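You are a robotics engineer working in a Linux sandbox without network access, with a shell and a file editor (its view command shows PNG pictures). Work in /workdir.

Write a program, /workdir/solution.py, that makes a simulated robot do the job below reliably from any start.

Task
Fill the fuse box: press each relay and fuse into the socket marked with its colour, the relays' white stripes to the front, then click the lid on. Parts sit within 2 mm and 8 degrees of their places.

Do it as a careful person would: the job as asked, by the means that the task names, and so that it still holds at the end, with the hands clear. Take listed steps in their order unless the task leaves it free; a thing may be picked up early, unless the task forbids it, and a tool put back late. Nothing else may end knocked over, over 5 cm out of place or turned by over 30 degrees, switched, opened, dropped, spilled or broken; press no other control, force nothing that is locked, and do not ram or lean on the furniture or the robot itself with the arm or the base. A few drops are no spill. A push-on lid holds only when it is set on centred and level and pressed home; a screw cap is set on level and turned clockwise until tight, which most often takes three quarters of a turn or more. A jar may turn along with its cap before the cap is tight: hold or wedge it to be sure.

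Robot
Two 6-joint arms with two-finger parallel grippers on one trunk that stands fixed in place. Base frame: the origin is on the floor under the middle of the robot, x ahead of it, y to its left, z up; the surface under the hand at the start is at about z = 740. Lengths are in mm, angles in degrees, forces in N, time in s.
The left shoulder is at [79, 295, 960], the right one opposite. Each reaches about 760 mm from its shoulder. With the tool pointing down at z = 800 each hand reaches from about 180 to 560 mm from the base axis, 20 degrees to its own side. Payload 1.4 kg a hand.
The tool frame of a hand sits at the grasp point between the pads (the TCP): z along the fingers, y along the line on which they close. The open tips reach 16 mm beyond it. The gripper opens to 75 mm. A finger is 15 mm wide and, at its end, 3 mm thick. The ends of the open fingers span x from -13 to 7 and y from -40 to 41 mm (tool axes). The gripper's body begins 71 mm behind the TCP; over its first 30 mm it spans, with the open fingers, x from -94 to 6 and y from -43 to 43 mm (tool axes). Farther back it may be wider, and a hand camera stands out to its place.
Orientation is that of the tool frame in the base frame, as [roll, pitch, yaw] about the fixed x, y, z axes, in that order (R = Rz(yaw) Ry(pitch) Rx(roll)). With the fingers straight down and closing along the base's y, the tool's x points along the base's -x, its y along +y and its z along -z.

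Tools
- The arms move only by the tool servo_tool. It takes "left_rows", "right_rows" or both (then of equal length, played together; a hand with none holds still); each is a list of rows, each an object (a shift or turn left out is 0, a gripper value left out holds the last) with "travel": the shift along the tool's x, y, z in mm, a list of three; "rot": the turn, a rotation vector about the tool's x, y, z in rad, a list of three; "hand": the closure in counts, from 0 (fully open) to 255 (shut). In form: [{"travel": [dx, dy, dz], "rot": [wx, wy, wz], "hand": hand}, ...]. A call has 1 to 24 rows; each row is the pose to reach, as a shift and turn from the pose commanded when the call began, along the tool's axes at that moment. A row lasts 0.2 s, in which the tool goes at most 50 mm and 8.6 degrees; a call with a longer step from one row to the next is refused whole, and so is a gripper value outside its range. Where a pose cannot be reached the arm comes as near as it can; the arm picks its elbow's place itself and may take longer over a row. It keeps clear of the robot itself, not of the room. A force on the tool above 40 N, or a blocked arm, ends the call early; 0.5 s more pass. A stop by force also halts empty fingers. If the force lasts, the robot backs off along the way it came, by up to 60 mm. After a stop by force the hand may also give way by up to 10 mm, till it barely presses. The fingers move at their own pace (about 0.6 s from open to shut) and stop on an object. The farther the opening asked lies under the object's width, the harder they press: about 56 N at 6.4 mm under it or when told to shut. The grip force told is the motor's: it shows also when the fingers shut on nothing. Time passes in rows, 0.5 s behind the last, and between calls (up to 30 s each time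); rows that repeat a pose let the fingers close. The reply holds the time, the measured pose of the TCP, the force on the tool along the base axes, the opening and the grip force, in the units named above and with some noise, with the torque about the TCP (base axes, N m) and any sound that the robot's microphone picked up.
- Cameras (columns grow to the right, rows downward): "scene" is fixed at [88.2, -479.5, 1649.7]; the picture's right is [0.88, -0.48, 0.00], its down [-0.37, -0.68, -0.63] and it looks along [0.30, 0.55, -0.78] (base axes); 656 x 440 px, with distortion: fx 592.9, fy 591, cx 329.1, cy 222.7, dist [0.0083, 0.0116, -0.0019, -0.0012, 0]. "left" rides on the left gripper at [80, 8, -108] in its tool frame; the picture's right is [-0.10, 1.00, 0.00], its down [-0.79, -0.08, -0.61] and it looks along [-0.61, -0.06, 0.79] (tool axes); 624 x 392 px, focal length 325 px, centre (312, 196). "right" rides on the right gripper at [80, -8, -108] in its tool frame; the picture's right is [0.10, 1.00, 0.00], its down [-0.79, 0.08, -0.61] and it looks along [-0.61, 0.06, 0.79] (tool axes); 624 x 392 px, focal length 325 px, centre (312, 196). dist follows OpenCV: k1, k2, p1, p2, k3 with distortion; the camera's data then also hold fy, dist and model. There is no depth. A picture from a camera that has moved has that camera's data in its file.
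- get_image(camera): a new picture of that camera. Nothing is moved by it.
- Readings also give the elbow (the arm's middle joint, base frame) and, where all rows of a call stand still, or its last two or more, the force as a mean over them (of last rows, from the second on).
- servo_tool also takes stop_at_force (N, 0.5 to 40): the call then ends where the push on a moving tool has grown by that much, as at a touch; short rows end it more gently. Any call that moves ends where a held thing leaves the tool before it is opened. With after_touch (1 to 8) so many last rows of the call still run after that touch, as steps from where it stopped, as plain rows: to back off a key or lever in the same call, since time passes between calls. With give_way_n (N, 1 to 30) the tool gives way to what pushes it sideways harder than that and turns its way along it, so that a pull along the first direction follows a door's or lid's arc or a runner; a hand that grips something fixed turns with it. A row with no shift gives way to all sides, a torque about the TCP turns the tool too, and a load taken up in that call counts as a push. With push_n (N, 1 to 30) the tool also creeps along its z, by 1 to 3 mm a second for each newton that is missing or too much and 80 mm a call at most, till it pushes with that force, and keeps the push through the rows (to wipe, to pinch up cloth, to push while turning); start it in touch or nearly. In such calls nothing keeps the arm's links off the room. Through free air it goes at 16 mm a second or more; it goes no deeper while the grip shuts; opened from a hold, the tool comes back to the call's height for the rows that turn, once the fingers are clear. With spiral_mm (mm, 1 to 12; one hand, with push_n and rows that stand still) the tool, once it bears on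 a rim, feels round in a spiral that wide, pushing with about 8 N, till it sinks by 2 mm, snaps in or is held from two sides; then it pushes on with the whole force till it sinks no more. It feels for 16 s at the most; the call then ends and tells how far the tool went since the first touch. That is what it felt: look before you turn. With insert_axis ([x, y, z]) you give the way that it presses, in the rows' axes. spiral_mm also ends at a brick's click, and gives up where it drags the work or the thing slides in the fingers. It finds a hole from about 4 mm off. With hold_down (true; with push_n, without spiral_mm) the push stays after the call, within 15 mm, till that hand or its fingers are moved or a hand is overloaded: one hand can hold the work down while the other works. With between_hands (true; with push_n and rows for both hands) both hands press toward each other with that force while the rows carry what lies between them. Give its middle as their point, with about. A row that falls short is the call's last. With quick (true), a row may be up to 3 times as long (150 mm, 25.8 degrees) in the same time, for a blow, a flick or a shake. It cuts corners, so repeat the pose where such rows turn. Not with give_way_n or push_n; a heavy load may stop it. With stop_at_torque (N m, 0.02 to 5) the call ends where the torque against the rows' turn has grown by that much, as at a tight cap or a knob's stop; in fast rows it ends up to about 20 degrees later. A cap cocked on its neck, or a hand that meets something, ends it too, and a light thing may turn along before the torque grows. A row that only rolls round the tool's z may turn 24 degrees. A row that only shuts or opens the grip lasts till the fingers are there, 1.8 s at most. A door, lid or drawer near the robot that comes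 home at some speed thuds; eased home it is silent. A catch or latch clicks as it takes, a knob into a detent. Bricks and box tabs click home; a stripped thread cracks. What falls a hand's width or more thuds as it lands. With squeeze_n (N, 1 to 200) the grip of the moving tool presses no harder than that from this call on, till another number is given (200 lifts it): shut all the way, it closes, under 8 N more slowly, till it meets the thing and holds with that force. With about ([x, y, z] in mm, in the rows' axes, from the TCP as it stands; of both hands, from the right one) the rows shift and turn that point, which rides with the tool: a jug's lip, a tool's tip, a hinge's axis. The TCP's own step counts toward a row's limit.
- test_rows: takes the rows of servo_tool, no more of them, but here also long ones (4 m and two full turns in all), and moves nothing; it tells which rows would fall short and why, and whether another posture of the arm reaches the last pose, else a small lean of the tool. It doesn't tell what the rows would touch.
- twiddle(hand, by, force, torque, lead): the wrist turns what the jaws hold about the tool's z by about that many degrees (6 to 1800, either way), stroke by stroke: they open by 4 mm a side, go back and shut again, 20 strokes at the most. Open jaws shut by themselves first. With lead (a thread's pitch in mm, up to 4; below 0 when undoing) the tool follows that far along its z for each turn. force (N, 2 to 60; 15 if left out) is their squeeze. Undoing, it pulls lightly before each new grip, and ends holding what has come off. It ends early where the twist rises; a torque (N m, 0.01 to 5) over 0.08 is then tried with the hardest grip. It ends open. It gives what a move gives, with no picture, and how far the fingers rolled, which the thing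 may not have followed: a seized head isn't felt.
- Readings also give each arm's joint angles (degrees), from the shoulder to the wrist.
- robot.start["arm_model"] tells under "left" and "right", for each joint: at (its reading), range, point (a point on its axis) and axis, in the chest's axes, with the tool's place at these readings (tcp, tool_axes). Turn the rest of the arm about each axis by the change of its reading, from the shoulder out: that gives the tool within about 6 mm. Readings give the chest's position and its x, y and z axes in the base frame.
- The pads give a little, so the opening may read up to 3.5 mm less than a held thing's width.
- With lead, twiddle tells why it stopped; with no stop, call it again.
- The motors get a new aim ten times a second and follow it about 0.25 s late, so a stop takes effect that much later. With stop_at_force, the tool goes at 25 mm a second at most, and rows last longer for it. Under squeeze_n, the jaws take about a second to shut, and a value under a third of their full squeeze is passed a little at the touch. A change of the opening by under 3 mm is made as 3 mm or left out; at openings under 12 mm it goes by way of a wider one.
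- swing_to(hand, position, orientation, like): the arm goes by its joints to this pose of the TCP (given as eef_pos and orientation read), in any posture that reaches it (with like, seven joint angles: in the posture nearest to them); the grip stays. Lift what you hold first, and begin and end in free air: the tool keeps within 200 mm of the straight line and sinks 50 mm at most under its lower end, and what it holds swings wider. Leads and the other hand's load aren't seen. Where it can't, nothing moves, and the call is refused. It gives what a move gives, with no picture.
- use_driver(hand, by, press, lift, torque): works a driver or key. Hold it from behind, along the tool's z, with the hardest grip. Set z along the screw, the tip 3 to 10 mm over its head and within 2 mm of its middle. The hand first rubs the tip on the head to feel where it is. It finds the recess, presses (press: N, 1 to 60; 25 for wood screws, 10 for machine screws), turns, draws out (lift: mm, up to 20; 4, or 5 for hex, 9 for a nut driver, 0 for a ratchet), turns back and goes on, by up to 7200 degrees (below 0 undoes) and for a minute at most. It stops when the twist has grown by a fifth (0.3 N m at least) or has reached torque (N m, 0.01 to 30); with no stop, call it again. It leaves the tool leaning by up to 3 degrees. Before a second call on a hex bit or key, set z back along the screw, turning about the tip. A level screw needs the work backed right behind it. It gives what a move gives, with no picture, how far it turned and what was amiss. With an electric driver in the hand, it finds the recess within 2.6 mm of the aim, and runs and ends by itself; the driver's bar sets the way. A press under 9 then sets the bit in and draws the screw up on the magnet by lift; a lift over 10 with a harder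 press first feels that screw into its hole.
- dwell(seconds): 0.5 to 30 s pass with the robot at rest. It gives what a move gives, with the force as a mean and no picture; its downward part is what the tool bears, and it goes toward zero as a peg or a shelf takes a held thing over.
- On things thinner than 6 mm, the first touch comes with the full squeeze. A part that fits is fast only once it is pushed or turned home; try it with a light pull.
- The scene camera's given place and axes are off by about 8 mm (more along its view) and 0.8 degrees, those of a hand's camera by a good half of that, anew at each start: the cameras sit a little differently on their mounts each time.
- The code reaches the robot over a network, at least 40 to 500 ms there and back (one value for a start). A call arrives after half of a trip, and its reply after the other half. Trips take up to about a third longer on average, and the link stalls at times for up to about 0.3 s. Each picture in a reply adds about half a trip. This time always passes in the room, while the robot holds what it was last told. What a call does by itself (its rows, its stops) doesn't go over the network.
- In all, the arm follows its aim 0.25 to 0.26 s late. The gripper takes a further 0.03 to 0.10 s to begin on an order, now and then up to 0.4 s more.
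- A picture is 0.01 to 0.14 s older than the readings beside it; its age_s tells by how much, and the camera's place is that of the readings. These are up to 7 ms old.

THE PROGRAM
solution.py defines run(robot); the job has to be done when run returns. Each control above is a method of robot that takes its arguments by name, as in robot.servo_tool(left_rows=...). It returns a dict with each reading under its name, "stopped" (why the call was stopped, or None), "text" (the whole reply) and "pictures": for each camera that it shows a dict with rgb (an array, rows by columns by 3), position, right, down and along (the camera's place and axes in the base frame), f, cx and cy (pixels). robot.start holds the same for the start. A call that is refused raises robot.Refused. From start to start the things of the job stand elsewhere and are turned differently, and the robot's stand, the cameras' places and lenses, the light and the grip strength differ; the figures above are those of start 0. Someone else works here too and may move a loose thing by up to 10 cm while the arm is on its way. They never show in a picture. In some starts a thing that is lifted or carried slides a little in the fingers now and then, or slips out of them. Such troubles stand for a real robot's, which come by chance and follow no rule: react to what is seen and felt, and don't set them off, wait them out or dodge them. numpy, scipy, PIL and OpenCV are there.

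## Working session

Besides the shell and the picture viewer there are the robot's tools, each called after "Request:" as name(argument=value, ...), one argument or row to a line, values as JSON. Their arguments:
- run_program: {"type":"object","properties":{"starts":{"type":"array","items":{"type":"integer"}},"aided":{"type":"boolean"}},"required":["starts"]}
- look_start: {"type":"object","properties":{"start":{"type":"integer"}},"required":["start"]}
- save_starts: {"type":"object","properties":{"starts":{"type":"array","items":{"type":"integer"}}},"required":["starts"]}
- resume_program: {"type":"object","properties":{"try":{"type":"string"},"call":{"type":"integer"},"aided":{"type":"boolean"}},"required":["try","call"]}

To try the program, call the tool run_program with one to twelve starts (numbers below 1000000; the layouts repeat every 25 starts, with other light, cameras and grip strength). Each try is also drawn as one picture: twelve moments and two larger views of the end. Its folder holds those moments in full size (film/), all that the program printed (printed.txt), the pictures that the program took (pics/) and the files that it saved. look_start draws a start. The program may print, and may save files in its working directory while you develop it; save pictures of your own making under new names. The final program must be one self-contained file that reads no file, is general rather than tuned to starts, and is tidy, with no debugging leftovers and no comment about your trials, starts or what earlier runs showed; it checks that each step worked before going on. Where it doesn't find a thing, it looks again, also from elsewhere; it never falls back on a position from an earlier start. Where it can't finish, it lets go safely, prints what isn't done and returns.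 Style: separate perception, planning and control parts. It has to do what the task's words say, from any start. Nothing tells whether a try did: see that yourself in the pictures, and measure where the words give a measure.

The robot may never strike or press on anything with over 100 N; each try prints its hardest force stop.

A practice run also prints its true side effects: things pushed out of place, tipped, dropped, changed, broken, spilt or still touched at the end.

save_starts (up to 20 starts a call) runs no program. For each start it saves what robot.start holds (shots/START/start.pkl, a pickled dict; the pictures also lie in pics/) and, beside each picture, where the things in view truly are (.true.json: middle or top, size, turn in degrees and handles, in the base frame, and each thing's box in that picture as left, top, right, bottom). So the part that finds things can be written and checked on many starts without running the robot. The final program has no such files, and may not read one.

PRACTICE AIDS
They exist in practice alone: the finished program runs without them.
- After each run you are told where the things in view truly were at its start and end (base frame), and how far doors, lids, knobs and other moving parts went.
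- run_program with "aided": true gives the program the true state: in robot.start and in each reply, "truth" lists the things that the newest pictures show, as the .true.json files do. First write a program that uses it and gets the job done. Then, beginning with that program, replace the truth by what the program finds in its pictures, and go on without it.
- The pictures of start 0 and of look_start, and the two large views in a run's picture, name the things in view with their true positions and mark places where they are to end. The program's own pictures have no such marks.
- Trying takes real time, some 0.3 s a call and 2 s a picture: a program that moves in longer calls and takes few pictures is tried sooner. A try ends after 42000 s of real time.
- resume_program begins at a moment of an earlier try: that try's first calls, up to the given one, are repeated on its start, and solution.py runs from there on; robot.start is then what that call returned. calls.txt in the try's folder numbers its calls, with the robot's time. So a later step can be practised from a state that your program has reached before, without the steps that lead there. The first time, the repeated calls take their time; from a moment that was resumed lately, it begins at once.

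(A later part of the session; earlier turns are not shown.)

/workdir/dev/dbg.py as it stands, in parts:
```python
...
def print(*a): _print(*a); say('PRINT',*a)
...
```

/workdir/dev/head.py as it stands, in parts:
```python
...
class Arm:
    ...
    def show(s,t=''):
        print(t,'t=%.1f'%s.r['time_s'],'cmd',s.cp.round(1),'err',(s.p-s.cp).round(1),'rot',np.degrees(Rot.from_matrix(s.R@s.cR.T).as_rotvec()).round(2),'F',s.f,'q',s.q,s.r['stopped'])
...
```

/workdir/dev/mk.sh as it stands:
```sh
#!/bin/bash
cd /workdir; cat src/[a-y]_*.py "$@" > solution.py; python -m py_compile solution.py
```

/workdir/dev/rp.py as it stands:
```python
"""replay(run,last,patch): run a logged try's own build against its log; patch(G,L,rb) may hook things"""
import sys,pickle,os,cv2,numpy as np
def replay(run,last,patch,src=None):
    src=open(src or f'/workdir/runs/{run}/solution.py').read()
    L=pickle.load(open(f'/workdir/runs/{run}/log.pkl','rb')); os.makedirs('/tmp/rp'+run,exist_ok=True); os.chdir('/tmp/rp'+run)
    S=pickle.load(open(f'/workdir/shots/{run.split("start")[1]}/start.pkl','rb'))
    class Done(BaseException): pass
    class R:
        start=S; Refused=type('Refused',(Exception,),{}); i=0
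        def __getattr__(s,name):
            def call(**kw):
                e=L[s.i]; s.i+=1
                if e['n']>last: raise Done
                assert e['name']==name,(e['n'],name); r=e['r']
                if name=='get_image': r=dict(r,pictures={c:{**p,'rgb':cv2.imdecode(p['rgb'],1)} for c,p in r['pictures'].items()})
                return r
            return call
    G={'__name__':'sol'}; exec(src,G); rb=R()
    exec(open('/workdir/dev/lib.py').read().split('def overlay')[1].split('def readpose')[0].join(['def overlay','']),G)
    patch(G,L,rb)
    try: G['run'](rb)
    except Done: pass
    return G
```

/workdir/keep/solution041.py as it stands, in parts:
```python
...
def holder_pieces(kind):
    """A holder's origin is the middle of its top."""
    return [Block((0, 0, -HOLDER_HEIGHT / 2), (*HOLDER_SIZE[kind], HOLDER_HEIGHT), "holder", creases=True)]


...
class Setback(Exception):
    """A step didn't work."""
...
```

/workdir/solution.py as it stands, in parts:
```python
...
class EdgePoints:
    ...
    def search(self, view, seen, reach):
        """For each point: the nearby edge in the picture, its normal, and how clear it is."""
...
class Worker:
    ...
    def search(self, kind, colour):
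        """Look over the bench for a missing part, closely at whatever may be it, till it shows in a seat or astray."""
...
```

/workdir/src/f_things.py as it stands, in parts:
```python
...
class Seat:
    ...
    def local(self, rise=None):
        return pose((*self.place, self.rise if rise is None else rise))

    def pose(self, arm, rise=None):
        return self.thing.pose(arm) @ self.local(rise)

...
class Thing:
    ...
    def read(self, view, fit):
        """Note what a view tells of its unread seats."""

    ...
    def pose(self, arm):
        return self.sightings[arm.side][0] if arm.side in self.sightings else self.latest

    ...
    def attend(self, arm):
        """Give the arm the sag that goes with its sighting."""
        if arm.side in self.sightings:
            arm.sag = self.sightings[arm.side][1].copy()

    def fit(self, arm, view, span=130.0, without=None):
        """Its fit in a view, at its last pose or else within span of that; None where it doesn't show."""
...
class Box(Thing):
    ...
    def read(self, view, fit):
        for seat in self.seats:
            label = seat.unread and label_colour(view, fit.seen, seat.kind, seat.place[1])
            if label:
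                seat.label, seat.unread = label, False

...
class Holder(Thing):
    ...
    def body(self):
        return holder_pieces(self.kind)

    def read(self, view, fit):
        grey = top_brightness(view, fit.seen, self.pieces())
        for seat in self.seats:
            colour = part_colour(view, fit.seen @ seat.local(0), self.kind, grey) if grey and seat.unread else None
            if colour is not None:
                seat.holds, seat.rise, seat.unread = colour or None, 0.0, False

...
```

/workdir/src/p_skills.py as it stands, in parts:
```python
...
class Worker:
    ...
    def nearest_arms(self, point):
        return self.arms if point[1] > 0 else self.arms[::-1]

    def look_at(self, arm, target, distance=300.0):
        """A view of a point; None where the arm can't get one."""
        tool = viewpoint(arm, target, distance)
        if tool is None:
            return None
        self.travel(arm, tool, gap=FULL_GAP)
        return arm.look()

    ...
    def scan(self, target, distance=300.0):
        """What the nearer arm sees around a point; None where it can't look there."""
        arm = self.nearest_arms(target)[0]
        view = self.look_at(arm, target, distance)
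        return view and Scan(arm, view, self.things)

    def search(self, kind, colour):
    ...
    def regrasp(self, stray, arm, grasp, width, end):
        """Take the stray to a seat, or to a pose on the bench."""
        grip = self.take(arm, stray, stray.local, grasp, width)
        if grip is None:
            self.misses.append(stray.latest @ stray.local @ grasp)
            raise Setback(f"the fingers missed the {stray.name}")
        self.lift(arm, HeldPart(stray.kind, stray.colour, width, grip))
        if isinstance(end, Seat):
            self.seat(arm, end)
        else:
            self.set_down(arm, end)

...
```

View /workdir/view/a.png

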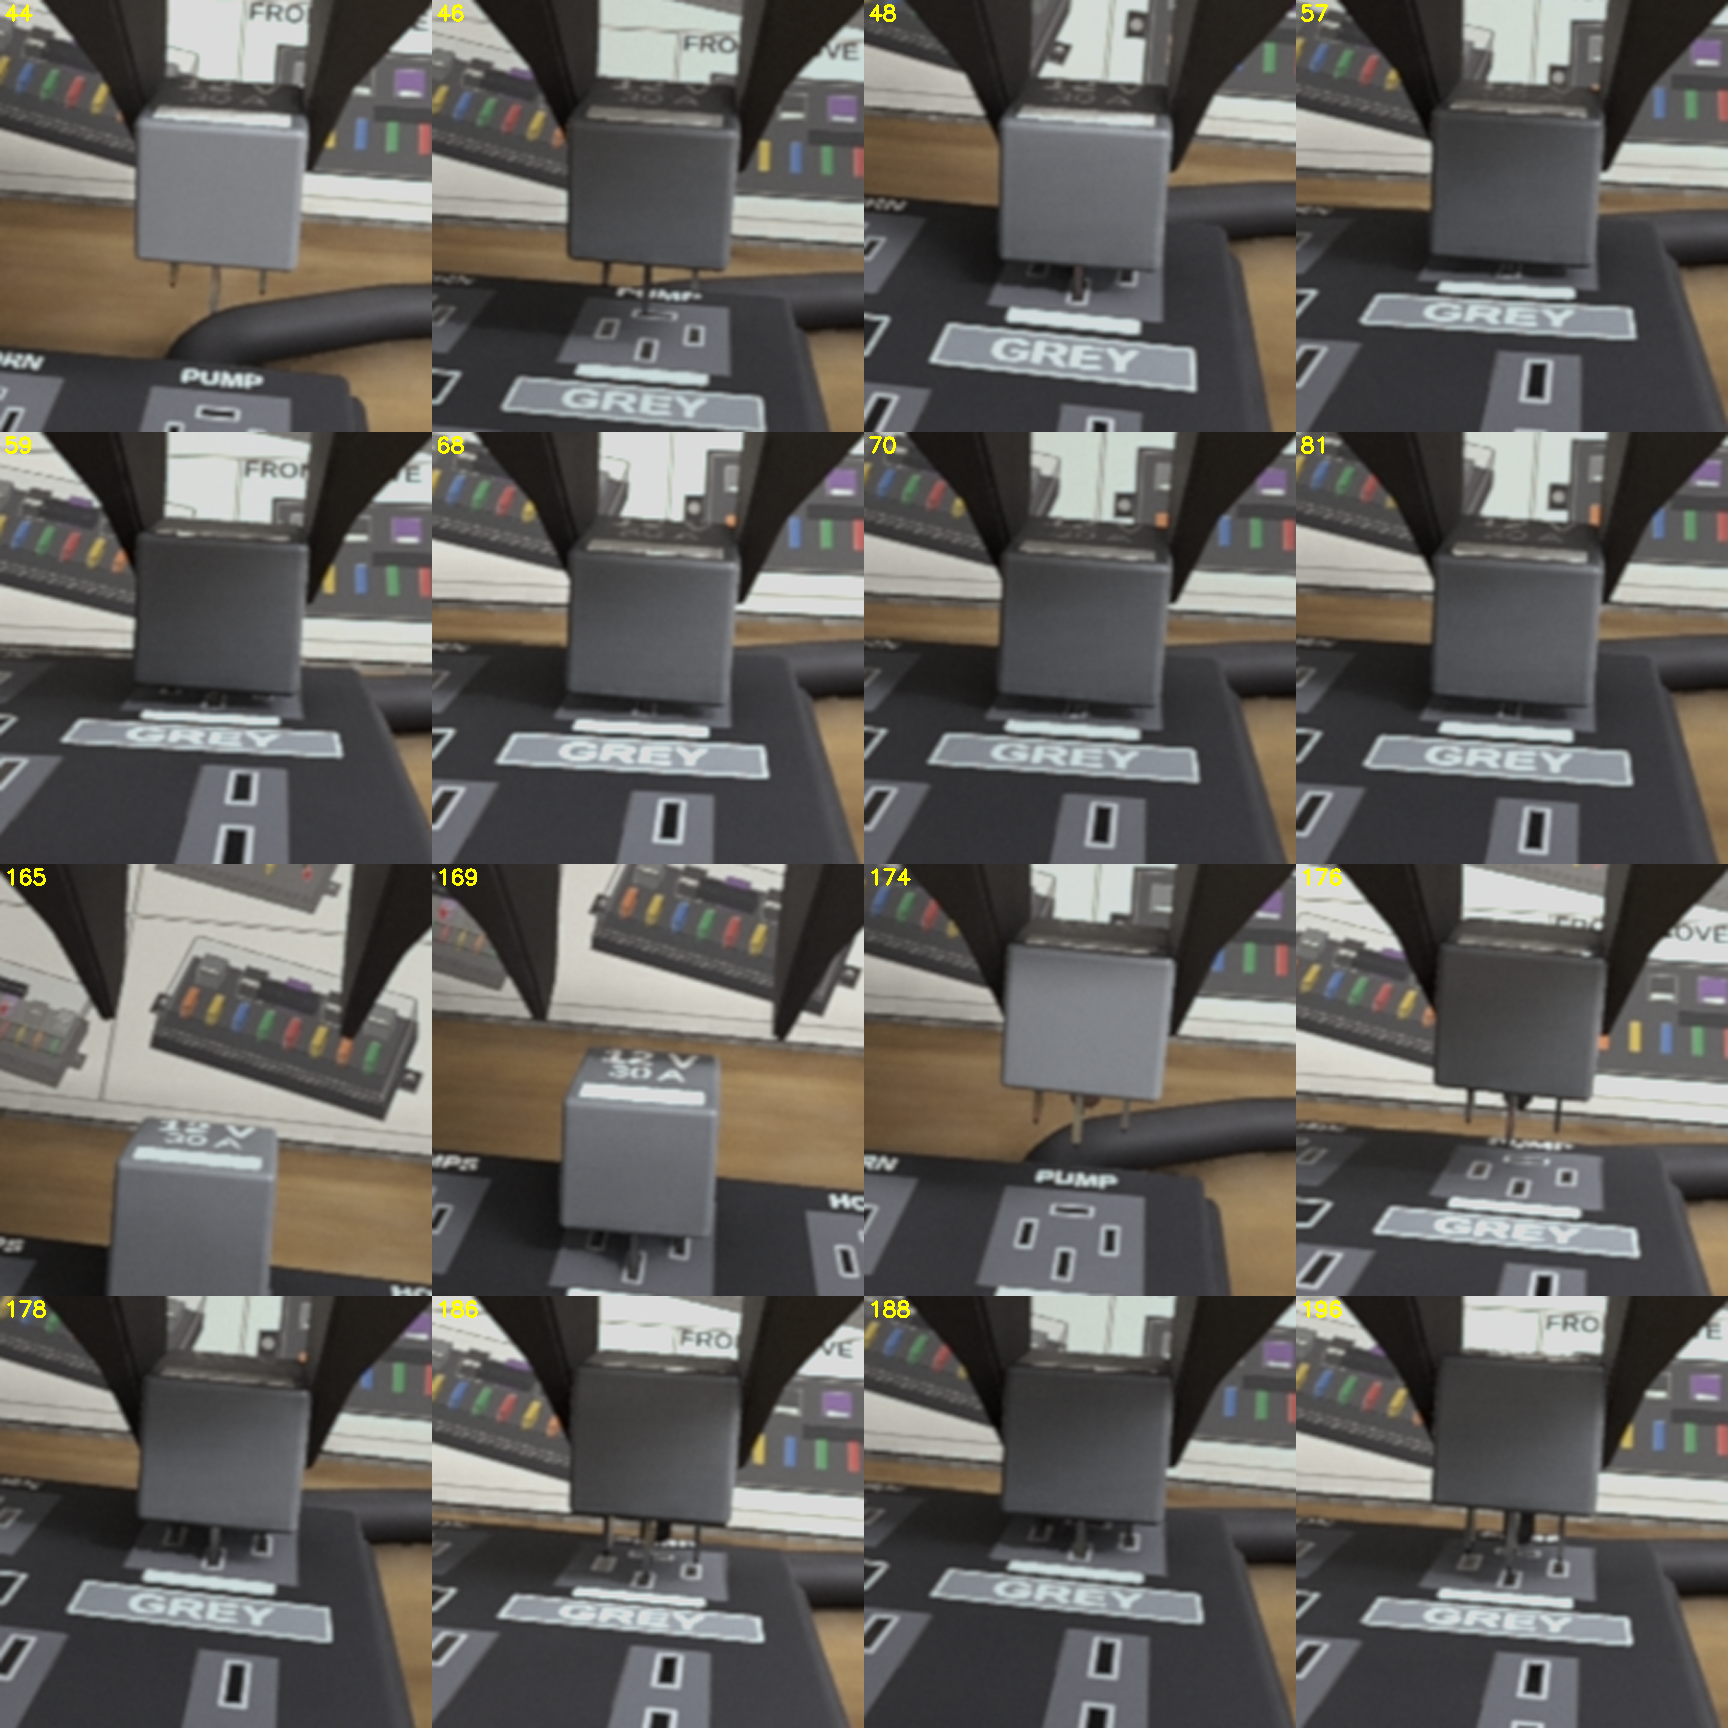

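```bash
cd /workdir && cat dev/z_slip.py dev/z_cfg.py | head -40; cat > dev/z_high.py <<'E'


# dev: every part is taken too high, as if it had slid down in the fingers
HIGH=5.5
_take=Worker.take
def take(s,arm,thing,local,grasp,width,side=Z):
    if not isinstance(thing,Holder) and not (isinstance(thing,Box) and not s.again(thing,local)): return _take(s,arm,thing,local,grasp,width,side)
    g=_take(s,arm,thing,local,grasp@pose(-Z*HIGH),width,side)
    return g if g is None else pose(-Z*HIGH)@g
def again(s,thing,local):
    return any(np.allclose(t.place,local[:2,3]) and t.holds==t.label for t in thing.seats)
Worker.take=take; Worker.again=again
E
dev/mk.sh dev/dbg.py dev/z_high.py
```

```text
# experiment: lose parts on the way, as in a slip
import random
DROP=dict(go=False,rows=None,left=0,rng=None,kinds=(Relay,Fuse),chance=1.0,arm=None,every=False)
class Slippy:
    def __init__(s,arm): s.arm=arm; s.r=arm.robot
    def __getattr__(s,n): return getattr(s.r,n)
    def servo_tool(s,**kw):
        arm=s.arm; key=arm.side+'_rows'; rows=kw[key]
        if DROP['rows'] is None or not arm.load: return s.r.servo_tool(**kw)
        k=DROP['rows']
        if k>=len(rows): DROP['rows']-=len(rows); return s.r.servo_tool(**kw)
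        DROP['rows']=None; load,arm.load=arm.load,None; rows=rows[:k+3]
        for r in rows[k:]: r['hand']=int(254*(1-min(load.width+8,75)/75))
        arm.take(s.r.servo_tool(**{key:rows})); arm.trim(); say('DROP',load.name,'row',k,arm.tool[:3,3])
        arm.grip(0); raise Slip(load,arm.tool[:3,3])
_init=Worker.__init__
def init(w,robot):
    _init(w,robot); DROP['rng']=random.Random(int(robot.start['left_eef_pos'][0]*10)+DROP.get('seed',0))
    for a in w.arms: a.robot=Slippy(a)
Worker.__init__=init
_carry=Worker.carry
def carry(w,c):
    go=(DROP['every'] or c.source.thing is not w.box) and DROP['left']>0 and c.source.kind in DROP['kinds'] and DROP['rng'].random()<DROP['chance']
    DROP['rows']=DROP['rng'].randint(3,18) if go else None; DROP['left']-=go
    DROP['name']=f'{c.source.holds} {c.source.kind.name}'; DROP['from']=c.source.pose(c.arm)[:3,3]
    try: _carry(w,c)
    finally: DROP['rows']=None
Worker.carry=carry
DROP.update(left=2,chance=0.3,every=True,seed=2)
```

Request:
run_program(
  starts=[135,136,139,144],
  aided=true,
)

```text
start 135: the program ran to its end; ended at 1798 s after 850 calls; force stops 4, the hardest at 43 N; side effects: none; picture: runs/044_start135/film.png
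truly, at the start (base frame, mm): grey relay middle [319.0, 270.0, 767.0], turned -61.0 degrees; black relay middle [348.0, 219.0, 767.0], turned -61.0 degrees; purple relay middle [356.0, 324.0, 767.0], turned -61.0 degrees; black relay middle [384.0, 273.0, 767.0], turned -61.0 degrees; grey relay middle [291.0, 321.0, 767.0], turned -61.0 degrees; orange fuse middle [369.0, -134.0, 765.0], turned -85.0 degrees; yellow fuse middle [311.0, -139.0, 765.0], turned -85.0 degrees; blue fuse middle [381.0, -272.0, 765.0], turned -85.0 degrees; green fuse middle [319.0, -231.0, 765.0], turned -85.0 degrees; red fuse middle [377.0, -226.0, 765.0], turned -85.0 degrees; yellow fuse middle [315.0, -185.0, 765.0], turned -85.0 degrees; orange fuse middle [373.0, -180.0, 765.0], turned -85.0 degrees; green fuse middle [323.0, -277.0, 765.0], turned -85.0 degrees; fuse box lid middle [630.0, 350.0, 773.0], turned -75.0 degrees; fuse holder middle [346.0, -205.0, 750.0], turned -85.0 degrees; relay holder middle [345.0, 284.0, 750.0], turned -61.0 degrees
truly, at the end (base frame, mm): grey relay middle [552.0, -80.0, 784.0], turned -90.0 degrees; black relay middle [552.0, -30.0, 784.0], turned -90.0 degrees; purple relay middle [552.0, 20.0, 784.0], turned -90.0 degrees; black relay middle [552.0, 70.0, 784.0], turned -90.0 degrees; grey relay middle [552.0, 120.0, 783.0], turned -91.0 degrees; orange fuse middle [498.0, -56.0, 781.0], turned -90.0 degrees; yellow fuse middle [498.0, -26.0, 781.0], turned -90.0 degrees; blue fuse middle [498.0, 66.0, 781.0], turned 90.0 degrees; green fuse middle [498.0, 35.0, 781.0], turned -90.0 degrees; red fuse middle [498.0, 5.0, 781.0], turned -90.0 degrees; yellow fuse middle [498.0, 96.0, 781.0], turned -90.0 degrees; orange fuse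 middle [498.0, 127.0, 781.0], turned -90.0 degrees; green fuse middle [498.0, -87.0, 781.0], turned -90.0 degrees; fuse box lid middle [520.0, 20.0, 801.0], turned -90.0 degrees; relay holder middle [345.0, 284.0, 750.0], turned -61.0 degrees; fuse holder middle [346.0, -208.0, 750.0], turned -85.0 degrees
Setback: the blue fuse has turned in the fingers.
Setback: the blue fuse doesn't go into fuse place 5 of the fuse box.
Setback: the blue fuse doesn't go into fuse place 4 of the fuse box.
Setback: the blue fuse isn't where it was.
All relays and fuses are in and the lid is on.

start 136: the program ran to its end; ended at 841 s after 448 calls; force stops 0; side effects: none; picture: runs/044_start136/film.png
truly, at the start (base frame, mm): grey relay middle [369.0, 274.0, 767.0], turned -83.0 degrees; black relay middle [376.0, 216.0, 767.0], turned -83.0 degrees; purple relay middle [423.0, 310.0, 767.0], turned -83.0 degrees; black relay middle [430.0, 252.0, 767.0], turned -83.0 degrees; grey relay middle [362.0, 332.0, 767.0], turned -83.0 degrees; orange fuse middle [510.0, -203.0, 765.0], turned -117.0 degrees; yellow fuse middle [459.0, -176.0, 765.0], turned -117.0 degrees; green fuse middle [417.0, -258.0, 765.0], turned -117.0 degrees; red fuse middle [469.0, -285.0, 765.0], turned -117.0 degrees; yellow fuse middle [438.0, -217.0, 765.0], turned -117.0 degrees; orange fuse middle [490.0, -244.0, 765.0], turned -117.0 degrees; green fuse middle [396.0, -299.0, 765.0], turned -117.0 degrees; fuse box lid middle [565.0, 335.0, 773.0], turned -85.0 degrees; relay holder middle [397.0, 278.0, 750.0], turned -83.0 degrees; fuse holder middle [453.0, -251.0, 750.0], turned -117.0 degrees; scrap tray middle [405.0, -770.0, 754.0], turned -90.0 degrees
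truly, at the end (base frame, mm): grey relay middle [552.0, -80.0, 784.0], turned -90.0 degrees; black relay middle [552.0, 70.0, 784.0], turned -91.0 degrees; purple relay middle [552.0, 20.0, 784.0], turned -90.0 degrees; black relay middle [552.0, -30.0, 784.0], turned -90.0 degrees; grey relay middle [552.0, 120.0, 784.0], turned -90.0 degrees; orange fuse middle [498.0, 127.0, 781.0], turned -90.0 degrees; yellow fuse middle [498.0, -26.0, 781.0], turned -90.0 degrees; blue fuse middle [498.0, 66.0, 781.0], turned -90.0 degrees; green fuse middle [498.0, 35.0, 781.0], turned -90.0 degrees; red fuse middle [498.0, 5.0, 781.0], turned -90.0 degrees; yellow fuse middle [498.0, 96.0, 781.0], turned -90.0 degrees; orange fuse middle [498.0, -56.0, 781.0], turned -90.0 degrees; green fuse middle [498.0, -87.0, 781.0], turned -90.0 degrees; fuse box lid middle [520.0, 20.0, 801.0], turned -90.0 degrees; relay holder middle [397.0, 278.0, 750.0], turned -83.0 degrees; fuse holder middle [453.0, -251.0, 750.0], turned -117.0 degrees
All relays and fuses are in and the lid is on.

start 139: the program ran to its end; ended at 1119 s after 443 calls; force stops 1, the hardest at 41 N; side effects: none; picture: runs/044_start139/film.png
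truly, at the start (base frame, mm): grey relay middle [436.0, 167.0, 767.0], turned -70.0 degrees; black relay middle [456.0, 113.0, 767.0], turned -70.0 degrees; purple relay middle [481.0, 214.0, 767.0], turned -70.0 degrees; black relay middle [501.0, 160.0, 767.0], turned -70.0 degrees; grey relay middle [416.0, 222.0, 767.0], turned -70.0 degrees; orange fuse middle [570.0, -321.0, 765.0], turned -112.0 degrees; yellow fuse middle [517.0, -299.0, 765.0], turned -112.0 degrees; blue fuse middle [519.0, -449.0, 765.0], turned -112.0 degrees; green fuse middle [482.0, -385.0, 765.0], turned -112.0 degrees; red fuse middle [536.0, -406.0, 765.0], turned -112.0 degrees; yellow fuse middle [499.0, -342.0, 765.0], turned -112.0 degrees; orange fuse middle [553.0, -364.0, 765.0], turned -112.0 degrees; green fuse middle [465.0, -427.0, 765.0], turned -112.0 degrees; fuse box lid middle [620.0, 220.0, 773.0], turned -90.0 degrees; relay holder middle [463.0, 177.0, 750.0], turned -70.0 degrees; fuse holder middle [518.0, -374.0, 750.0], turned -112.0 degrees
truly, at the end (base frame, mm): grey relay middle [552.0, -180.0, 783.0], turned -90.0 degrees; black relay middle [552.0, -130.0, 783.0], turned -89.0 degrees; purple relay middle [553.0, -80.0, 784.0], turned -90.0 degrees; black relay middle [552.0, -30.0, 784.0], turned -91.0 degrees; grey relay middle [552.0, 20.0, 784.0], turned -91.0 degrees; orange fuse middle [498.0, 27.0, 782.0], turned -90.0 degrees; yellow fuse middle [498.0, -4.0, 781.0], turned -90.0 degrees; blue fuse middle [498.0, -34.0, 781.0], turned -90.0 degrees; green fuse middle [498.0, -65.0, 781.0], turned -90.0 degrees; red fuse middle [498.0, -95.0, 781.0], turned -90.0 degrees; yellow fuse middle [498.0, -126.0, 781.0], turned -90.0 degrees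; orange fuse middle [498.0, -156.0, 781.0], turned -90.0 degrees; green fuse middle [498.0, -187.0, 781.0], turned -90.0 degrees; fuse box lid middle [520.0, -80.0, 801.0], turned -90.0 degrees; fuse holder middle [518.0, -374.0, 750.0], turned -112.0 degrees; relay holder middle [463.0, 177.0, 750.0], turned -70.0 degrees
All relays and fuses are in and the lid is on.

start 144: the program ran to its end; ended at 1072 s after 472 calls; force stops 2, the hardest at 40 N; side effects: none; picture: runs/044_start144/film.png
truly, at the start (base frame, mm): grey relay middle [418.0, 339.0, 767.0], turned -94.0 degrees; black relay middle [414.0, 281.0, 767.0], turned -94.0 degrees; purple relay middle [478.0, 364.0, 767.0], turned -94.0 degrees; black relay middle [474.0, 307.0, 767.0], turned -94.0 degrees; grey relay middle [422.0, 397.0, 767.0], turned -94.0 degrees; orange fuse middle [394.0, -66.0, 765.0], turned -73.0 degrees; yellow fuse middle [339.0, -83.0, 765.0], turned -73.0 degrees; blue fuse middle [435.0, -198.0, 765.0], turned -73.0 degrees; green fuse middle [366.0, -171.0, 765.0], turned -73.0 degrees; red fuse middle [421.0, -154.0, 765.0], turned -73.0 degrees; yellow fuse middle [352.0, -127.0, 765.0], turned -73.0 degrees; orange fuse middle [408.0, -110.0, 765.0], turned -73.0 degrees; green fuse middle [379.0, -215.0, 765.0], turned -73.0 degrees; fuse box lid middle [610.0, 396.0, 773.0], turned -80.0 degrees; fuse holder middle [387.0, -140.0, 750.0], turned -73.0 degrees; relay holder middle [447.0, 337.0, 750.0], turned -94.0 degrees
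truly, at the end (base frame, mm): grey relay middle [552.0, 170.0, 784.0], turned -90.0 degrees; black relay middle [552.0, 20.0, 784.0], turned -90.0 degrees; purple relay middle [552.0, 70.0, 783.0], turned -90.0 degrees; black relay middle [552.0, 120.0, 783.0], turned -90.0 degrees; grey relay middle [552.0, -30.0, 784.0], turned -90.0 degrees; orange fuse middle [498.0, -6.0, 781.0], turned -90.0 degrees; yellow fuse middle [498.0, 146.0, 781.0], turned -90.0 degrees; blue fuse middle [498.0, 116.0, 781.0], turned -90.0 degrees; green fuse middle [498.0, 85.0, 781.0], turned -90.0 degrees; red fuse middle [498.0, 55.0, 781.0], turned -90.0 degrees; yellow fuse middle [498.0, 24.0, 781.0], turned -90.0 degrees; orange fuse middle [498.0, 177.0, 781.0], turned -90.0 degrees; green fuse middle [498.0, -37.0, 781.0], turned -90.0 degrees; fuse box lid middle [520.0, 70.0, 801.0], turned -90.0 degrees; relay holder middle [447.0, 337.0, 750.0], turned -94.0 degrees; fuse holder middle [387.0, -141.0, 750.0], turned -73.0 degrees
All relays and fuses are in and the lid is on.
```

```bash
cd /workdir && cp keep/solution041.py solution.py; cat > dev/t113.py <<'E'
import glob,re,sys,numpy as np
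for pat in sys.argv[1:]:
  st={}
  for f in sorted(glob.glob(f'/workdir/runs/{pat}*/trace.txt')):
    kind=None
    for l in open(f):
        m=re.search(r'CARRY \w+ \w+ from (\w+ \w+).* to (\w+) ',l)
        if m: kind=m.group(2); st.setdefault(kind,dict(carries=0,entries=0,ok=0,fail=0))['carries']+=1
        if ' LID ' in l: kind=None
        if kind and 'ENTRY' in l: st[kind]['entries']+=1
        m=re.search(r'pressed (True|False)',l)
        if m and kind: st[kind]['ok' if m.group(1)=='True' else 'fail']+=1
  print(pat,st)
E
python dev/t113.py 039 043 044; for s in 135 139 144; do echo == $s; grep -E "CARRY|ENTRY|pressed|PRINT" runs/044_start$s/trace.txt | awk '/CARRY/{if(n>2||bad)printf "%s",buf; buf="";n=0;bad=0} /ENTRY/{n++} /False|PRINT Set/{bad=1} {s=$0; sub(/pressed (True|False).*/,"&",s); if(/pressed/) s=$1" "$2" "$3" "$4; buf=buf substr(s,1,130) "\n"}' | head -34; done
```

```text
039 {'relay': {'carries': 74, 'entries': 80, 'ok': 60, 'fail': 0}, 'fuse': {'carries': 128, 'entries': 155, 'ok': 96, 'fail': 3}}
043 {'relay': {'carries': 28, 'entries': 29, 'ok': 20, 'fail': 0}, 'fuse': {'carries': 41, 'entries': 48, 'ok': 32, 'fail': 0}}
044 {'relay': {'carries': 25, 'entries': 33, 'ok': 20, 'fail': 0}, 'fuse': {'carries': 45, 'entries': 151, 'ok': 32, 'fail': 12}}
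== 135
[221 398s] CARRY left yellow from fuse box (-22.55, -106.68) to fuse place 2 of the fuse box lean 32 room 36
[236 432s] ENTRY fuse left aimed 2 [-7.    1.73] [ 7.89 -2.16 15.53  1.23 -1.35  0.17]
[241 442s] ENTRY fuse left aimed 2 [-10.     3.02] [-2.22 -0.28  7.53  1.45  1.78 -0.18]
[245 449s] pressed False
[251 462s] ENTRY fuse left swept 1.5 [-8.    2.53] [-1.41 -0.11  9.89  1.    3.03  0.22]
[258 478s] ENTRY fuse left swept 3.5 [-7.15  2.59] [ 7.18 -1.99 14.15  0.37  2.97 -0.41]
[263 489s] ENTRY fuse left aimed 3.5 [-10.     4.28] [-1.89 -0.22  7.97  1.31  0.71  0.11]
[267 496s] pressed False
[273 510s] ENTRY fuse left swept -0.5 [-8.    3.78] [-2.48 -0.1  12.44  0.14 -4.1  -0.48]
[279 524s] ENTRY fuse left swept 1.5 [-6.51  3.85] [  4.1    0.26  16.04   0.33 -12.24  -0.41]
[284 533s] ENTRY fuse left aimed 0.5 [-10.     4.18] [-1.93 -0.07  8.55  0.65  0.72  0.63]
[288 540s] pressed False
[294 553s] ENTRY fuse left swept 5 [-8.    3.69] [ 7.23 -0.88 16.17  0.77 -7.61 -0.37]
[300 568s] ENTRY fuse left swept -2 [-8.    4.22] [-2.34  0.1   9.66 -0.53 -4.83 -0.48]
[302 572s] pressed True
[305 575s] CARRY right blue from fuse holder (29, -69) to fuse place 3 of the fuse box lean 28 room 34
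[319 608s] ENTRY fuse right aimed 2 [-7.   -4.03] [ 3.39  1.15 15.13 -0.08 -9.54  0.11]
[324 621s] ENTRY fuse right aimed 2 [-9.03 -4.72] [  0.37  -0.6   15.35  -0.12 -11.17   0.39]
[331 636s] ENTRY fuse right aimed 2 [-7.   -1.42] [-0.43 -0.75  7.54  0.22 -0.65 -0.46]
[334 640s] PRINT Setback: the blue fuse has turned in the fingers.
[334 640s] CARRY right blue from fuse holder (29, -69) to fuse place 5 of the fuse box lean 24 room 38
[347 662s] ENTRY fuse right aimed 2 [-7.   -3.09] [ 1.56 -0.74 14.64 -0.62 -5.12 -0.2 ]
[352 672s] ENTRY fuse right aimed 2 [-7.94 -2.64] [ 1.47 -0.11 14.62 -1.   -4.93  0.48]
[358 686s] ENTRY fuse right swept 1.5 [-6.82 -1.7 ] [-0.09  0.74 15.21  0.02  6.04 -0.14]
[364 700s] ENTRY fuse right swept 3.5 [-6.76 -2.14] [ 3.62  1.51 14.26 -0.59 -0.97  0.32]
[369 710s] ENTRY fuse right aimed 3.5 [-10.    -3.93] [ 1.77 -0.01 14.16 -0.55 -6.99  0.2 ]
[375 724s] ENTRY fuse right swept -0.5 [-8.   -3.04] [-2.91 -0.17  8.74 -0.27  7.07 -0.02]
[378 728s] CARRY left blue from fuse box (-22.55, -15.24) to fuse place 3 of the fuse box lean 24 room 41
[393 757s] ENTRY fuse left aimed 2 [-7.    1.97] [ 6.35 -0.96 18.05  0.81 -3.75 -0.52]
[400 769s] ENTRY fuse left aimed 2 [-7.   2.9] [ 1.84  1.02 14.2   0.93 -2.   -0.41]
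[405 778s] ENTRY fuse left aimed 2 [-8.1   2.29] [-1.86 -0.51 13.87  1.29 -0.81  0.69]
[411 792s] ENTRY fuse left swept 1.5 [-4.99  1.76] [ 1.26  0.5  14.19  0.06 -0.96 -0.97]
[418 808s] ENTRY fuse left swept 3.5 [-5.75  1.46] [ 6.79 -3.4  14.88  0.63  2.39 -0.48]
[423 817s] ENTRY fuse left aimed 3.5 [-10.     4.33] [-5.81  0.05 16.43  1.68  9.53  0.2 ]
== 139
[55 126s] CARRY right black from relay holder (-29, -58) to relay place 4 of the fuse box lean 28 room 40
[68 153s] ENTRY relay right aimed 2 [-7.   -1.25] [ 4.58  2.05 12.99  0.19  1.92  0.05]
[73 165s] ENTRY relay right aimed 2 [-9.75 -2.48] [-2.71  0.21 10.95 -0.19 -0.74  0.56]
[79 181s] ENTRY relay right swept 1.5 [-6.12 -2.25] [-2.87  0.06 12.35  0.33 -4.77  0.15]
[85 197s] ENTRY relay right swept 3.5 [-4.4  -2.28] [ 7.18  0.26 13.29 -0.21 -4.93 -0.08]
[90 208s] ENTRY relay right aimed 3.5 [-10.   -2.8] [-0.72 -0.32 10.78  0.01  1.02 -0.18]
[96 224s] ENTRY relay right swept -0.5 [-7.57 -2.25] [-4.55 -0.05  9.7   0.21  0.65 -0.36]
[98 229s] pressed True
[178 412s] CARRY right yellow from fuse holder (-29, 69) to fuse place 2 of the fuse box lean 24 room 42
[191 448s] ENTRY fuse right aimed 2 [-7.   -3.46] [ 1.19 -2.35 13.31  0.22 -0.58  0.16]
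[196 462s] ENTRY fuse right aimed 2 [-7.71 -2.06] [-0.78 -0.37  8.47  0.83  5.47 -0.32]
[201 474s] pressed False
[207 492s] ENTRY fuse right swept 1.5 [-5.71 -1.07] [ 1.87  0.82 13.32 -0.58 -0.84  0.4 ]
[213 512s] ENTRY fuse right swept 3.5 [-6.83 -1.56] [ 1.3   2.2  14.6   0.14  6.39  0.1 ]
[218 526s] ENTRY fuse right aimed 3.5 [-9.61 -3.87] [-0.54 -0.29  8.59  0.47  5.35  0.12]
[224 540s] pressed False
[230 558s] ENTRY fuse right swept -0.5 [-7.61 -2.88] [-1.15 -1.64 14.82 -0.98 -0.87  0.44]
[236 577s] ENTRY fuse right swept 1.5 [-6.92 -1.9 ] [ 1.98  0.26 14.81 -0.18 -1.2   0.2 ]
[241 592s] ENTRY fuse right aimed 0.5 [-10.    -3.04] [-1.45 -0.35  9.34  0.33 -3.51 -0.05]
[243 598s] pressed True
[264 648s] CARRY right green from fuse holder (-29, -23) to fuse place 4 of the fuse box lean 20 room 44
[277 683s] ENTRY fuse right aimed 2 [-7.   -2.41] [-0.18 -0.14  7.81 -0.04  4.15 -0.13]
[283 696s] pressed False
[289 710s] ENTRY fuse right aimed 2 [-7.   -2.41] [ 1.86 -0.59 13.01 -0.07 -7.02  0.13]
[295 728s] ENTRY fuse right swept 1.5 [-6.11 -1.37] [ 0.35 -0.09  7.14  0.12 -1.95 -0.42]
[297 733s] pressed True
[318 776s] CARRY right yellow from fuse holder (-29, 23) to fuse place 6 of the fuse box lean 20 room 49
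[331 810s] ENTRY fuse right aimed 2 [-7.   -1.46] [ 0.83 -1.67 13.53 -0.31  0.09 -0.35]
[336 825s] ENTRY fuse right aimed 2 [-7.5  -0.46] [ 0.85  1.19 14.32  0.19  3.63 -0.64]
[342 842s] ENTRY fuse right swept 1.5 [-6.01 -0.76] [ 1.8   0.29 13.61 -0.3   0.29 -0.07]
[348 860s] ENTRY fuse right swept 3.5 [-7.09 -0.93] [ 3.58 -0.11 13.56 -1.11 -1.24  0.13]
[353 876s] ENTRY fuse right aimed 3.5 [-10.    -1.28] [ 3.31  1.32 13.49  0.16 -0.   -0.3 ]
[359 893s] ENTRY fuse right swept -0.5 [-8.   -1.65] [-0.7  -0.09  6.91 -0.45  3.37 -0.08]
[364 905s] pressed False
== 144
[128 272s] CARRY left orange from fuse box (-22.55, -45.72) to fuse place 1 of the fuse box lean 24 room 41
[142 304s] ENTRY fuse left aimed 2 [-7.    0.89] [ 2.23 -0.05 14.22  0.24 -0.59 -0.46]
[147 315s] ENTRY fuse left aimed 2 [-8.34  0.92] [ 3.4  -0.27 16.34  0.1  -0.13 -0.02]
[153 331s] ENTRY fuse left swept 1.5 [-8.    0.83] [-2.81  0.08  9.71  0.52  1.7  -0.15]
[155 336s] pressed True
[238 514s] CARRY right green from fuse holder (-29, -23) to fuse place 7 of the fuse box lean 24 room 40
[252 545s] ENTRY fuse right aimed 2 [-7.   -3.16] [ 2.78  2.19 14.46  0.27  2.18  0.11]
[257 556s] ENTRY fuse right aimed 2 [-8.67 -4.47] [ 3.72 -1.57 14.37  0.08 -6.34 -0.06]
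[263 572s] ENTRY fuse right swept 1.5 [-8.   -2.63] [ 2.58  3.39 14.54  0.34  1.67 -0.14]
[269 588s] ENTRY fuse right swept 3.5 [-8.   -4.66] [ 3.58 -0.36 14.74  0.11 -4.59  0.12]
[274 599s] ENTRY fuse right aimed 3.5 [-10.    -5.34] [ 2.51  0.44 14.62  0.25  1.4   0.01]
[280 615s] ENTRY fuse right swept -0.5 [-8.   -4.71] [-0.6  -0.28 13.58 -0.12 -0.71  0.21]
[286 632s] ENTRY fuse right swept 1.5 [-7.64 -4.54] [ 2.42  1.46 14.51  0.03  1.3   0.03]
[291 643s] ENTRY fuse right aimed 0.5 [-10.    -6.16] [-1.36 -0.02  7.76 -0.04  2.08  0.08]
[294 648s] CARRY left green from fuse box (-22.55, -76.2) to fuse place 4 of the fuse box lean 28 room 42
[308 680s] ENTRY fuse left aimed 2 [-7.    2.45] [ 4.89 -0.83 14.27 -0.03  2.64 -0.6 ]
[313 691s] ENTRY fuse left aimed 2 [-9.94  2.94] [-0.92 -0.1  10.69 -0.71  2.34 -0.07]
[317 700s] pressed False
[323 715s] ENTRY fuse left swept 1.5 [-7.94  2.24] [-3.28 -0.96 16.79  0.29 -2.73 -0.15]
[330 734s] ENTRY fuse left swept 3.5 [-5.97  2.82] [ 7.08 -1.59 14.23  0.26  2.43 -0.77]
[335 745s] ENTRY fuse left aimed 3.5 [-10.     4.48] [-1.24 -0.3  17.16 -0.54 -3.67 -0.85]
[341 761s] ENTRY fuse left swept -0.5 [-7.26  3.96] [-0.58 -0.1   9.86  0.55 -1.33  0.38]
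[345 770s] pressed False
[351 785s] ENTRY fuse left swept 1.5 [-7.26  3.96] [-1.48 -0.14  8.59  0.29 -6.81 -0.12]
[353 790s] pressed True
[356 795s] CARRY right red from fuse holder (29, -23) to fuse place 5 of the fuse box lean 32 room 42
[370 829s] ENTRY fuse right aimed 2 [-7.   -4.38] [-0.84  0.03 11.58 -0.47 -4.18  0.19]
[375 842s] ENTRY fuse right aimed 2 [-6.49 -4.39] [-0.25  0.12 12.86 -1.76 -1.1   1.23]
[381 858s] ENTRY fuse right swept 1.5 [-4.34 -3.22] [ 2.15  3.54 13.79 -0.02 -0.58 -0.02]
[387 875s] ENTRY fuse right swept 3.5 [-5.63 -5.34] [ 0.23 -0.5  13.13 -0.42  0.77  0.78]
[392 887s] ENTRY fuse right aimed 3.5 [-7.77 -6.29] [ 4.54 -0.98 13.73  0.18 -3.6  -0.1 ]
[398 905s] ENTRY fuse right swept -0.5 [-8.   -4.45] [-0.54 -1.66 13.73 -0.22 -3.68 -0.59]
[404 922s] ENTRY fuse right swept 1.5 [-7.67 -3.46] [ 2.62 -0.11 17.27 -1.82 -7.    1.24]
[409 934s] ENTRY fuse right aimed 0.5 [-10.    -4.64] [ 0.36  0.03 10.12 -0.02 -2.3  -0.17]
```

```bash
cd /workdir; ls shots | tr '\n' ' '; grep -nE "PRINT|DROP|STRAY|identify|CARRY|REGRASP|DRAG" runs/040_start117/trace.txt | cut -c1-170 | head -50; cat > dev/t114.py <<'E'
from rp import replay
import numpy as np
def patch(G,L,rb):
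    H=G['Holder']; old=H.matches
    def matches(s,fit):
        r=old(s,fit); own=fit.edges.owner
        if not r or rb.i>140: print(rb.i,s.name,r,'%.2f'%fit.support,fit.count,'body %.2f/%d'%(fit.found[own==0].mean(),(own==0).sum()))
        return r
    H.matches=matches
replay('040_start117',175,patch)
E
cd dev && timeout 550 python t114.py 2>&1 | grep -v Setback | tail -22
```

```text
0 1 10 11 114 119 12 120 123 13 135 14 15 16 17 18 19 2 20 21 22 23 24 25 27 29 3 36 4 45 5 54 6 7 70 8 9 19:[14 32s] CARRY left grey from relay holder (-29, 58) to relay place 4 of the fuse box lean 36 room 28
23:[23 49s] DROP grey relay row 4 [442.5  217.87 860.92]
24:[24 51s] PRINT Setback: the grey relay slipped out of the fingers.
29:[34 67s]   identify [399.89 283.24 761.93] None
30:[40 89s]   identify [352.45 269.97 740.  ] None
31:[44 98s]   identify [391.94 325.38 758.74] None
32:[46 113s]   identify [439.63 353.58 758.74] None
33:[48 117s]   identify [377.42 361.78 758.74] None
34:[55 140s]   identify [637.47 -99.44 740.  ] None
35:[60 152s]   identify [461.15 174.12 740.  ] None
36:[62 155s]   identify [496.54 196.42 740.  ] None
37:[64 158s]   identify [370.71 277.11 759.05] None
38:[70 178s]   identify [587.34 -82.2  774.94] None
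39:[76 189s]   identify [457.51 -53.05 740.  ] None
40:[82 201s]   identify [ 460.48 -110.94  740.  ] None
41:[86 209s]   identify [ 643.68 -133.73  740.  ] None
42:[88 213s]   identify [ 557.75 -322.21  740.  ] None
43:[94 227s]   identify [ 676.1  -210.46  740.  ] None
44:[96 230s]   identify [ 624.75 -298.73  754.57] None
45:[96 230s] PRINT Setback: the grey relay wasn't found.
46:[96 230s] CARRY left grey from relay holder (-29, 0) to relay place 4 of the fuse box lean 36 room 25
50:[105 250s] DROP grey relay row 4 [452.51 157.59 861.87]
51:[106 251s] PRINT Setback: the grey relay slipped out of the fingers.
54:[108 254s] CARRY left black from relay holder (-29, -58) to relay place 1 of the fuse box lean 20 room 38
67:[124 284s] CARRY left black from fuse box (31.5, 100.0) to relay place 4 of the fuse box lean 36 room 43
82:[144 315s] CARRY left purple from relay holder (29, 29) to relay place 3 of the fuse box lean 28 room 41
84:[146 320s] PRINT Setback: the relay holder isn't where it was.
87:[148 323s] CARRY left purple from relay holder (29, 29) to relay place 3 of the fuse box lean 28 room 40
89:[150 327s] PRINT Setback: the relay holder isn't where it was.
92:[152 330s] CARRY left purple from relay holder (29, 29) to relay place 3 of the fuse box lean 28 room 39
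94:[154 334s] PRINT Setback: the relay holder isn't where it was.
97:[156 337s] CARRY left purple from relay holder (29, 29) to relay place 3 of the fuse box lean 28 room 38
99:[158 341s] PRINT Setback: the relay holder isn't where it was.
102:[160 344s] CARRY left purple from relay holder (29, 29) to relay place 3 of the fuse box lean 28 room 39
104:[162 348s] PRINT Setback: the relay holder isn't where it was.
107:[164 352s] CARRY left purple from relay holder (29, 29) to relay place 3 of the fuse box lean 28 room 38
109:[166 355s] PRINT Setback: the relay holder isn't where it was.
112:[168 359s] CARRY left purple from relay holder (29, 29) to relay place 3 of the fuse box lean 28 room 38
114:[170 362s] PRINT Setback: the relay holder isn't where it was.
117:[172 366s] CARRY left purple from relay holder (29, 29) to relay place 3 of the fuse box lean 28 room 38
119:[174 370s] PRINT Setback: the relay holder isn't where it was.
122:[176 373s] CARRY left purple from relay holder (29, 29) to relay place 3 of the fuse box lean 28 room 40
124:[178 377s] PRINT Setback: the relay holder isn't where it was.
127:[180 380s] CARRY left purple from relay holder (29, 29) to relay place 3 of the fuse box lean 28 room 38
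129:[182 384s] PRINT Setback: the relay holder isn't where it was.
132:[184 388s] CARRY left purple from relay holder (29, 29) to relay place 3 of the fuse box lean 28 room 40
134:[186 391s] PRINT Setback: the relay holder isn't where it was.
137:[188 395s] CARRY left purple from relay holder (29, 29) to relay place 3 of the fuse box lean 28 room 39
139:[190 398s] PRINT Setback: the relay holder isn't where it was.
140:[191 402s] PRINT Not done: relay place 1 of the fuse box isn't filled; relay place 2 of the fuse box isn't filled; relay place 3 of the fuse box isn't filled; relay p
Traceback (most recent call last):
  File "/workdir/dev/t114.py", line 10, in <module>
    replay('040_start117',175,patch)
    ~~~~~~^^^^^^^^^^^^^^^^^^^^^^^^^^
  File "/workdir/dev/rp.py", line 6, in replay
    S=pickle.load(open(f'/workdir/shots/{run.split("start")[1]}/start.pkl','rb'))
                  ~~~~^^^^^^^^^^^^^^^^^^^^^^^^^^^^^^^^^^^^^^^^^^^^^^^^^^^^^^^^^^
FileNotFoundError: [Errno 2] No such file or directory: '/workdir/shots/117/start.pkl'
```

Request:
save_starts(
  starts=[115,117],
)

```text
shots/115: start.pkl, pics/000_scene.true.json, pics/000_right.true.json, pics/000_left.true.json
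shots/117: start.pkl, pics/000_scene.true.json, pics/000_right.true.json, pics/000_left.true.json
```

```bash
cd /workdir/dev && timeout 570 python t114.py 2>&1 | grep -v Setback | tail -22
```

```text
30 relay holder False 0.57 178 body 0.81/113
46 relay holder False 0.52 197 body 0.66/109
146 relay holder False 0.59 178 body 0.80/99
148 relay holder True 0.75 261 body 0.82/232
150 relay holder False 0.57 168 body 0.82/100
152 relay holder True 0.77 259 body 0.99/230
154 relay holder False 0.59 177 body 0.76/100
156 relay holder True 0.76 259 body 0.97/230
158 relay holder False 0.58 176 body 0.81/100
160 relay holder True 0.78 264 body 1.00/230
162 relay holder False 0.59 177 body 0.81/99
164 relay holder True 0.75 254 body 0.98/230
166 relay holder False 0.58 176 body 0.82/99
168 relay holder True 0.76 260 body 0.98/230
170 relay holder False 0.58 174 body 0.83/99
172 relay holder True 0.75 252 body 0.97/228
174 relay holder False 0.58 176 body 0.83/99
```

```bash
cd /workdir && python - <<'E'
def sub(f,a,b):
    s=open(f).read(); assert s.count(a)==1,(f,a,s.count(a)); open(f,'w').write(s.replace(a,b))
sub('src/f_things.py','''        return holder_pieces(self.kind)

''','''        return holder_pieces(self.kind)

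    def matches(self, fit):
        """A fallen part may hide those in the slots; a smaller share is enough where most of its own edges show."""
        own = fit.found[fit.edges.owner == 0]
        return fit.support > (0.52 if own.sum() > max(0.75 * len(own), 60) else 0.65)

''')
sub('src/p_skills.py','''        grip = self.take(arm, stray, stray.local, grasp, width)
        if grip is None:
            self.misses.append(stray.latest @ stray.local @ grasp)
            raise Setback(f"the fingers missed the {stray.name}")
''','''        self.misses.append(stray.latest @ stray.local @ grasp)  # It counts as a miss till the part is held.
        grip = self.take(arm, stray, stray.local, grasp, width)
        if grip is None:
            raise Setback(f"the fingers missed the {stray.name}")
        self.misses.clear()
''')
sub('src/p_skills.py','''        arm = self.nearest_arms(target)[0]
        view = self.look_at(arm, target, distance)
''','''        arm = self.nearest_arms(target)[0]
        self.box.attend(arm)  # A fallen part may lie aslant, so the sag learnt from one isn't kept.
        view = self.look_at(arm, target, distance)
''')
E
dev/mk.sh dev/dbg.py dev/z_slip.py dev/z_cfg.py && awk 'length>120' src/*.py | wc -l
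```

```text
0
```

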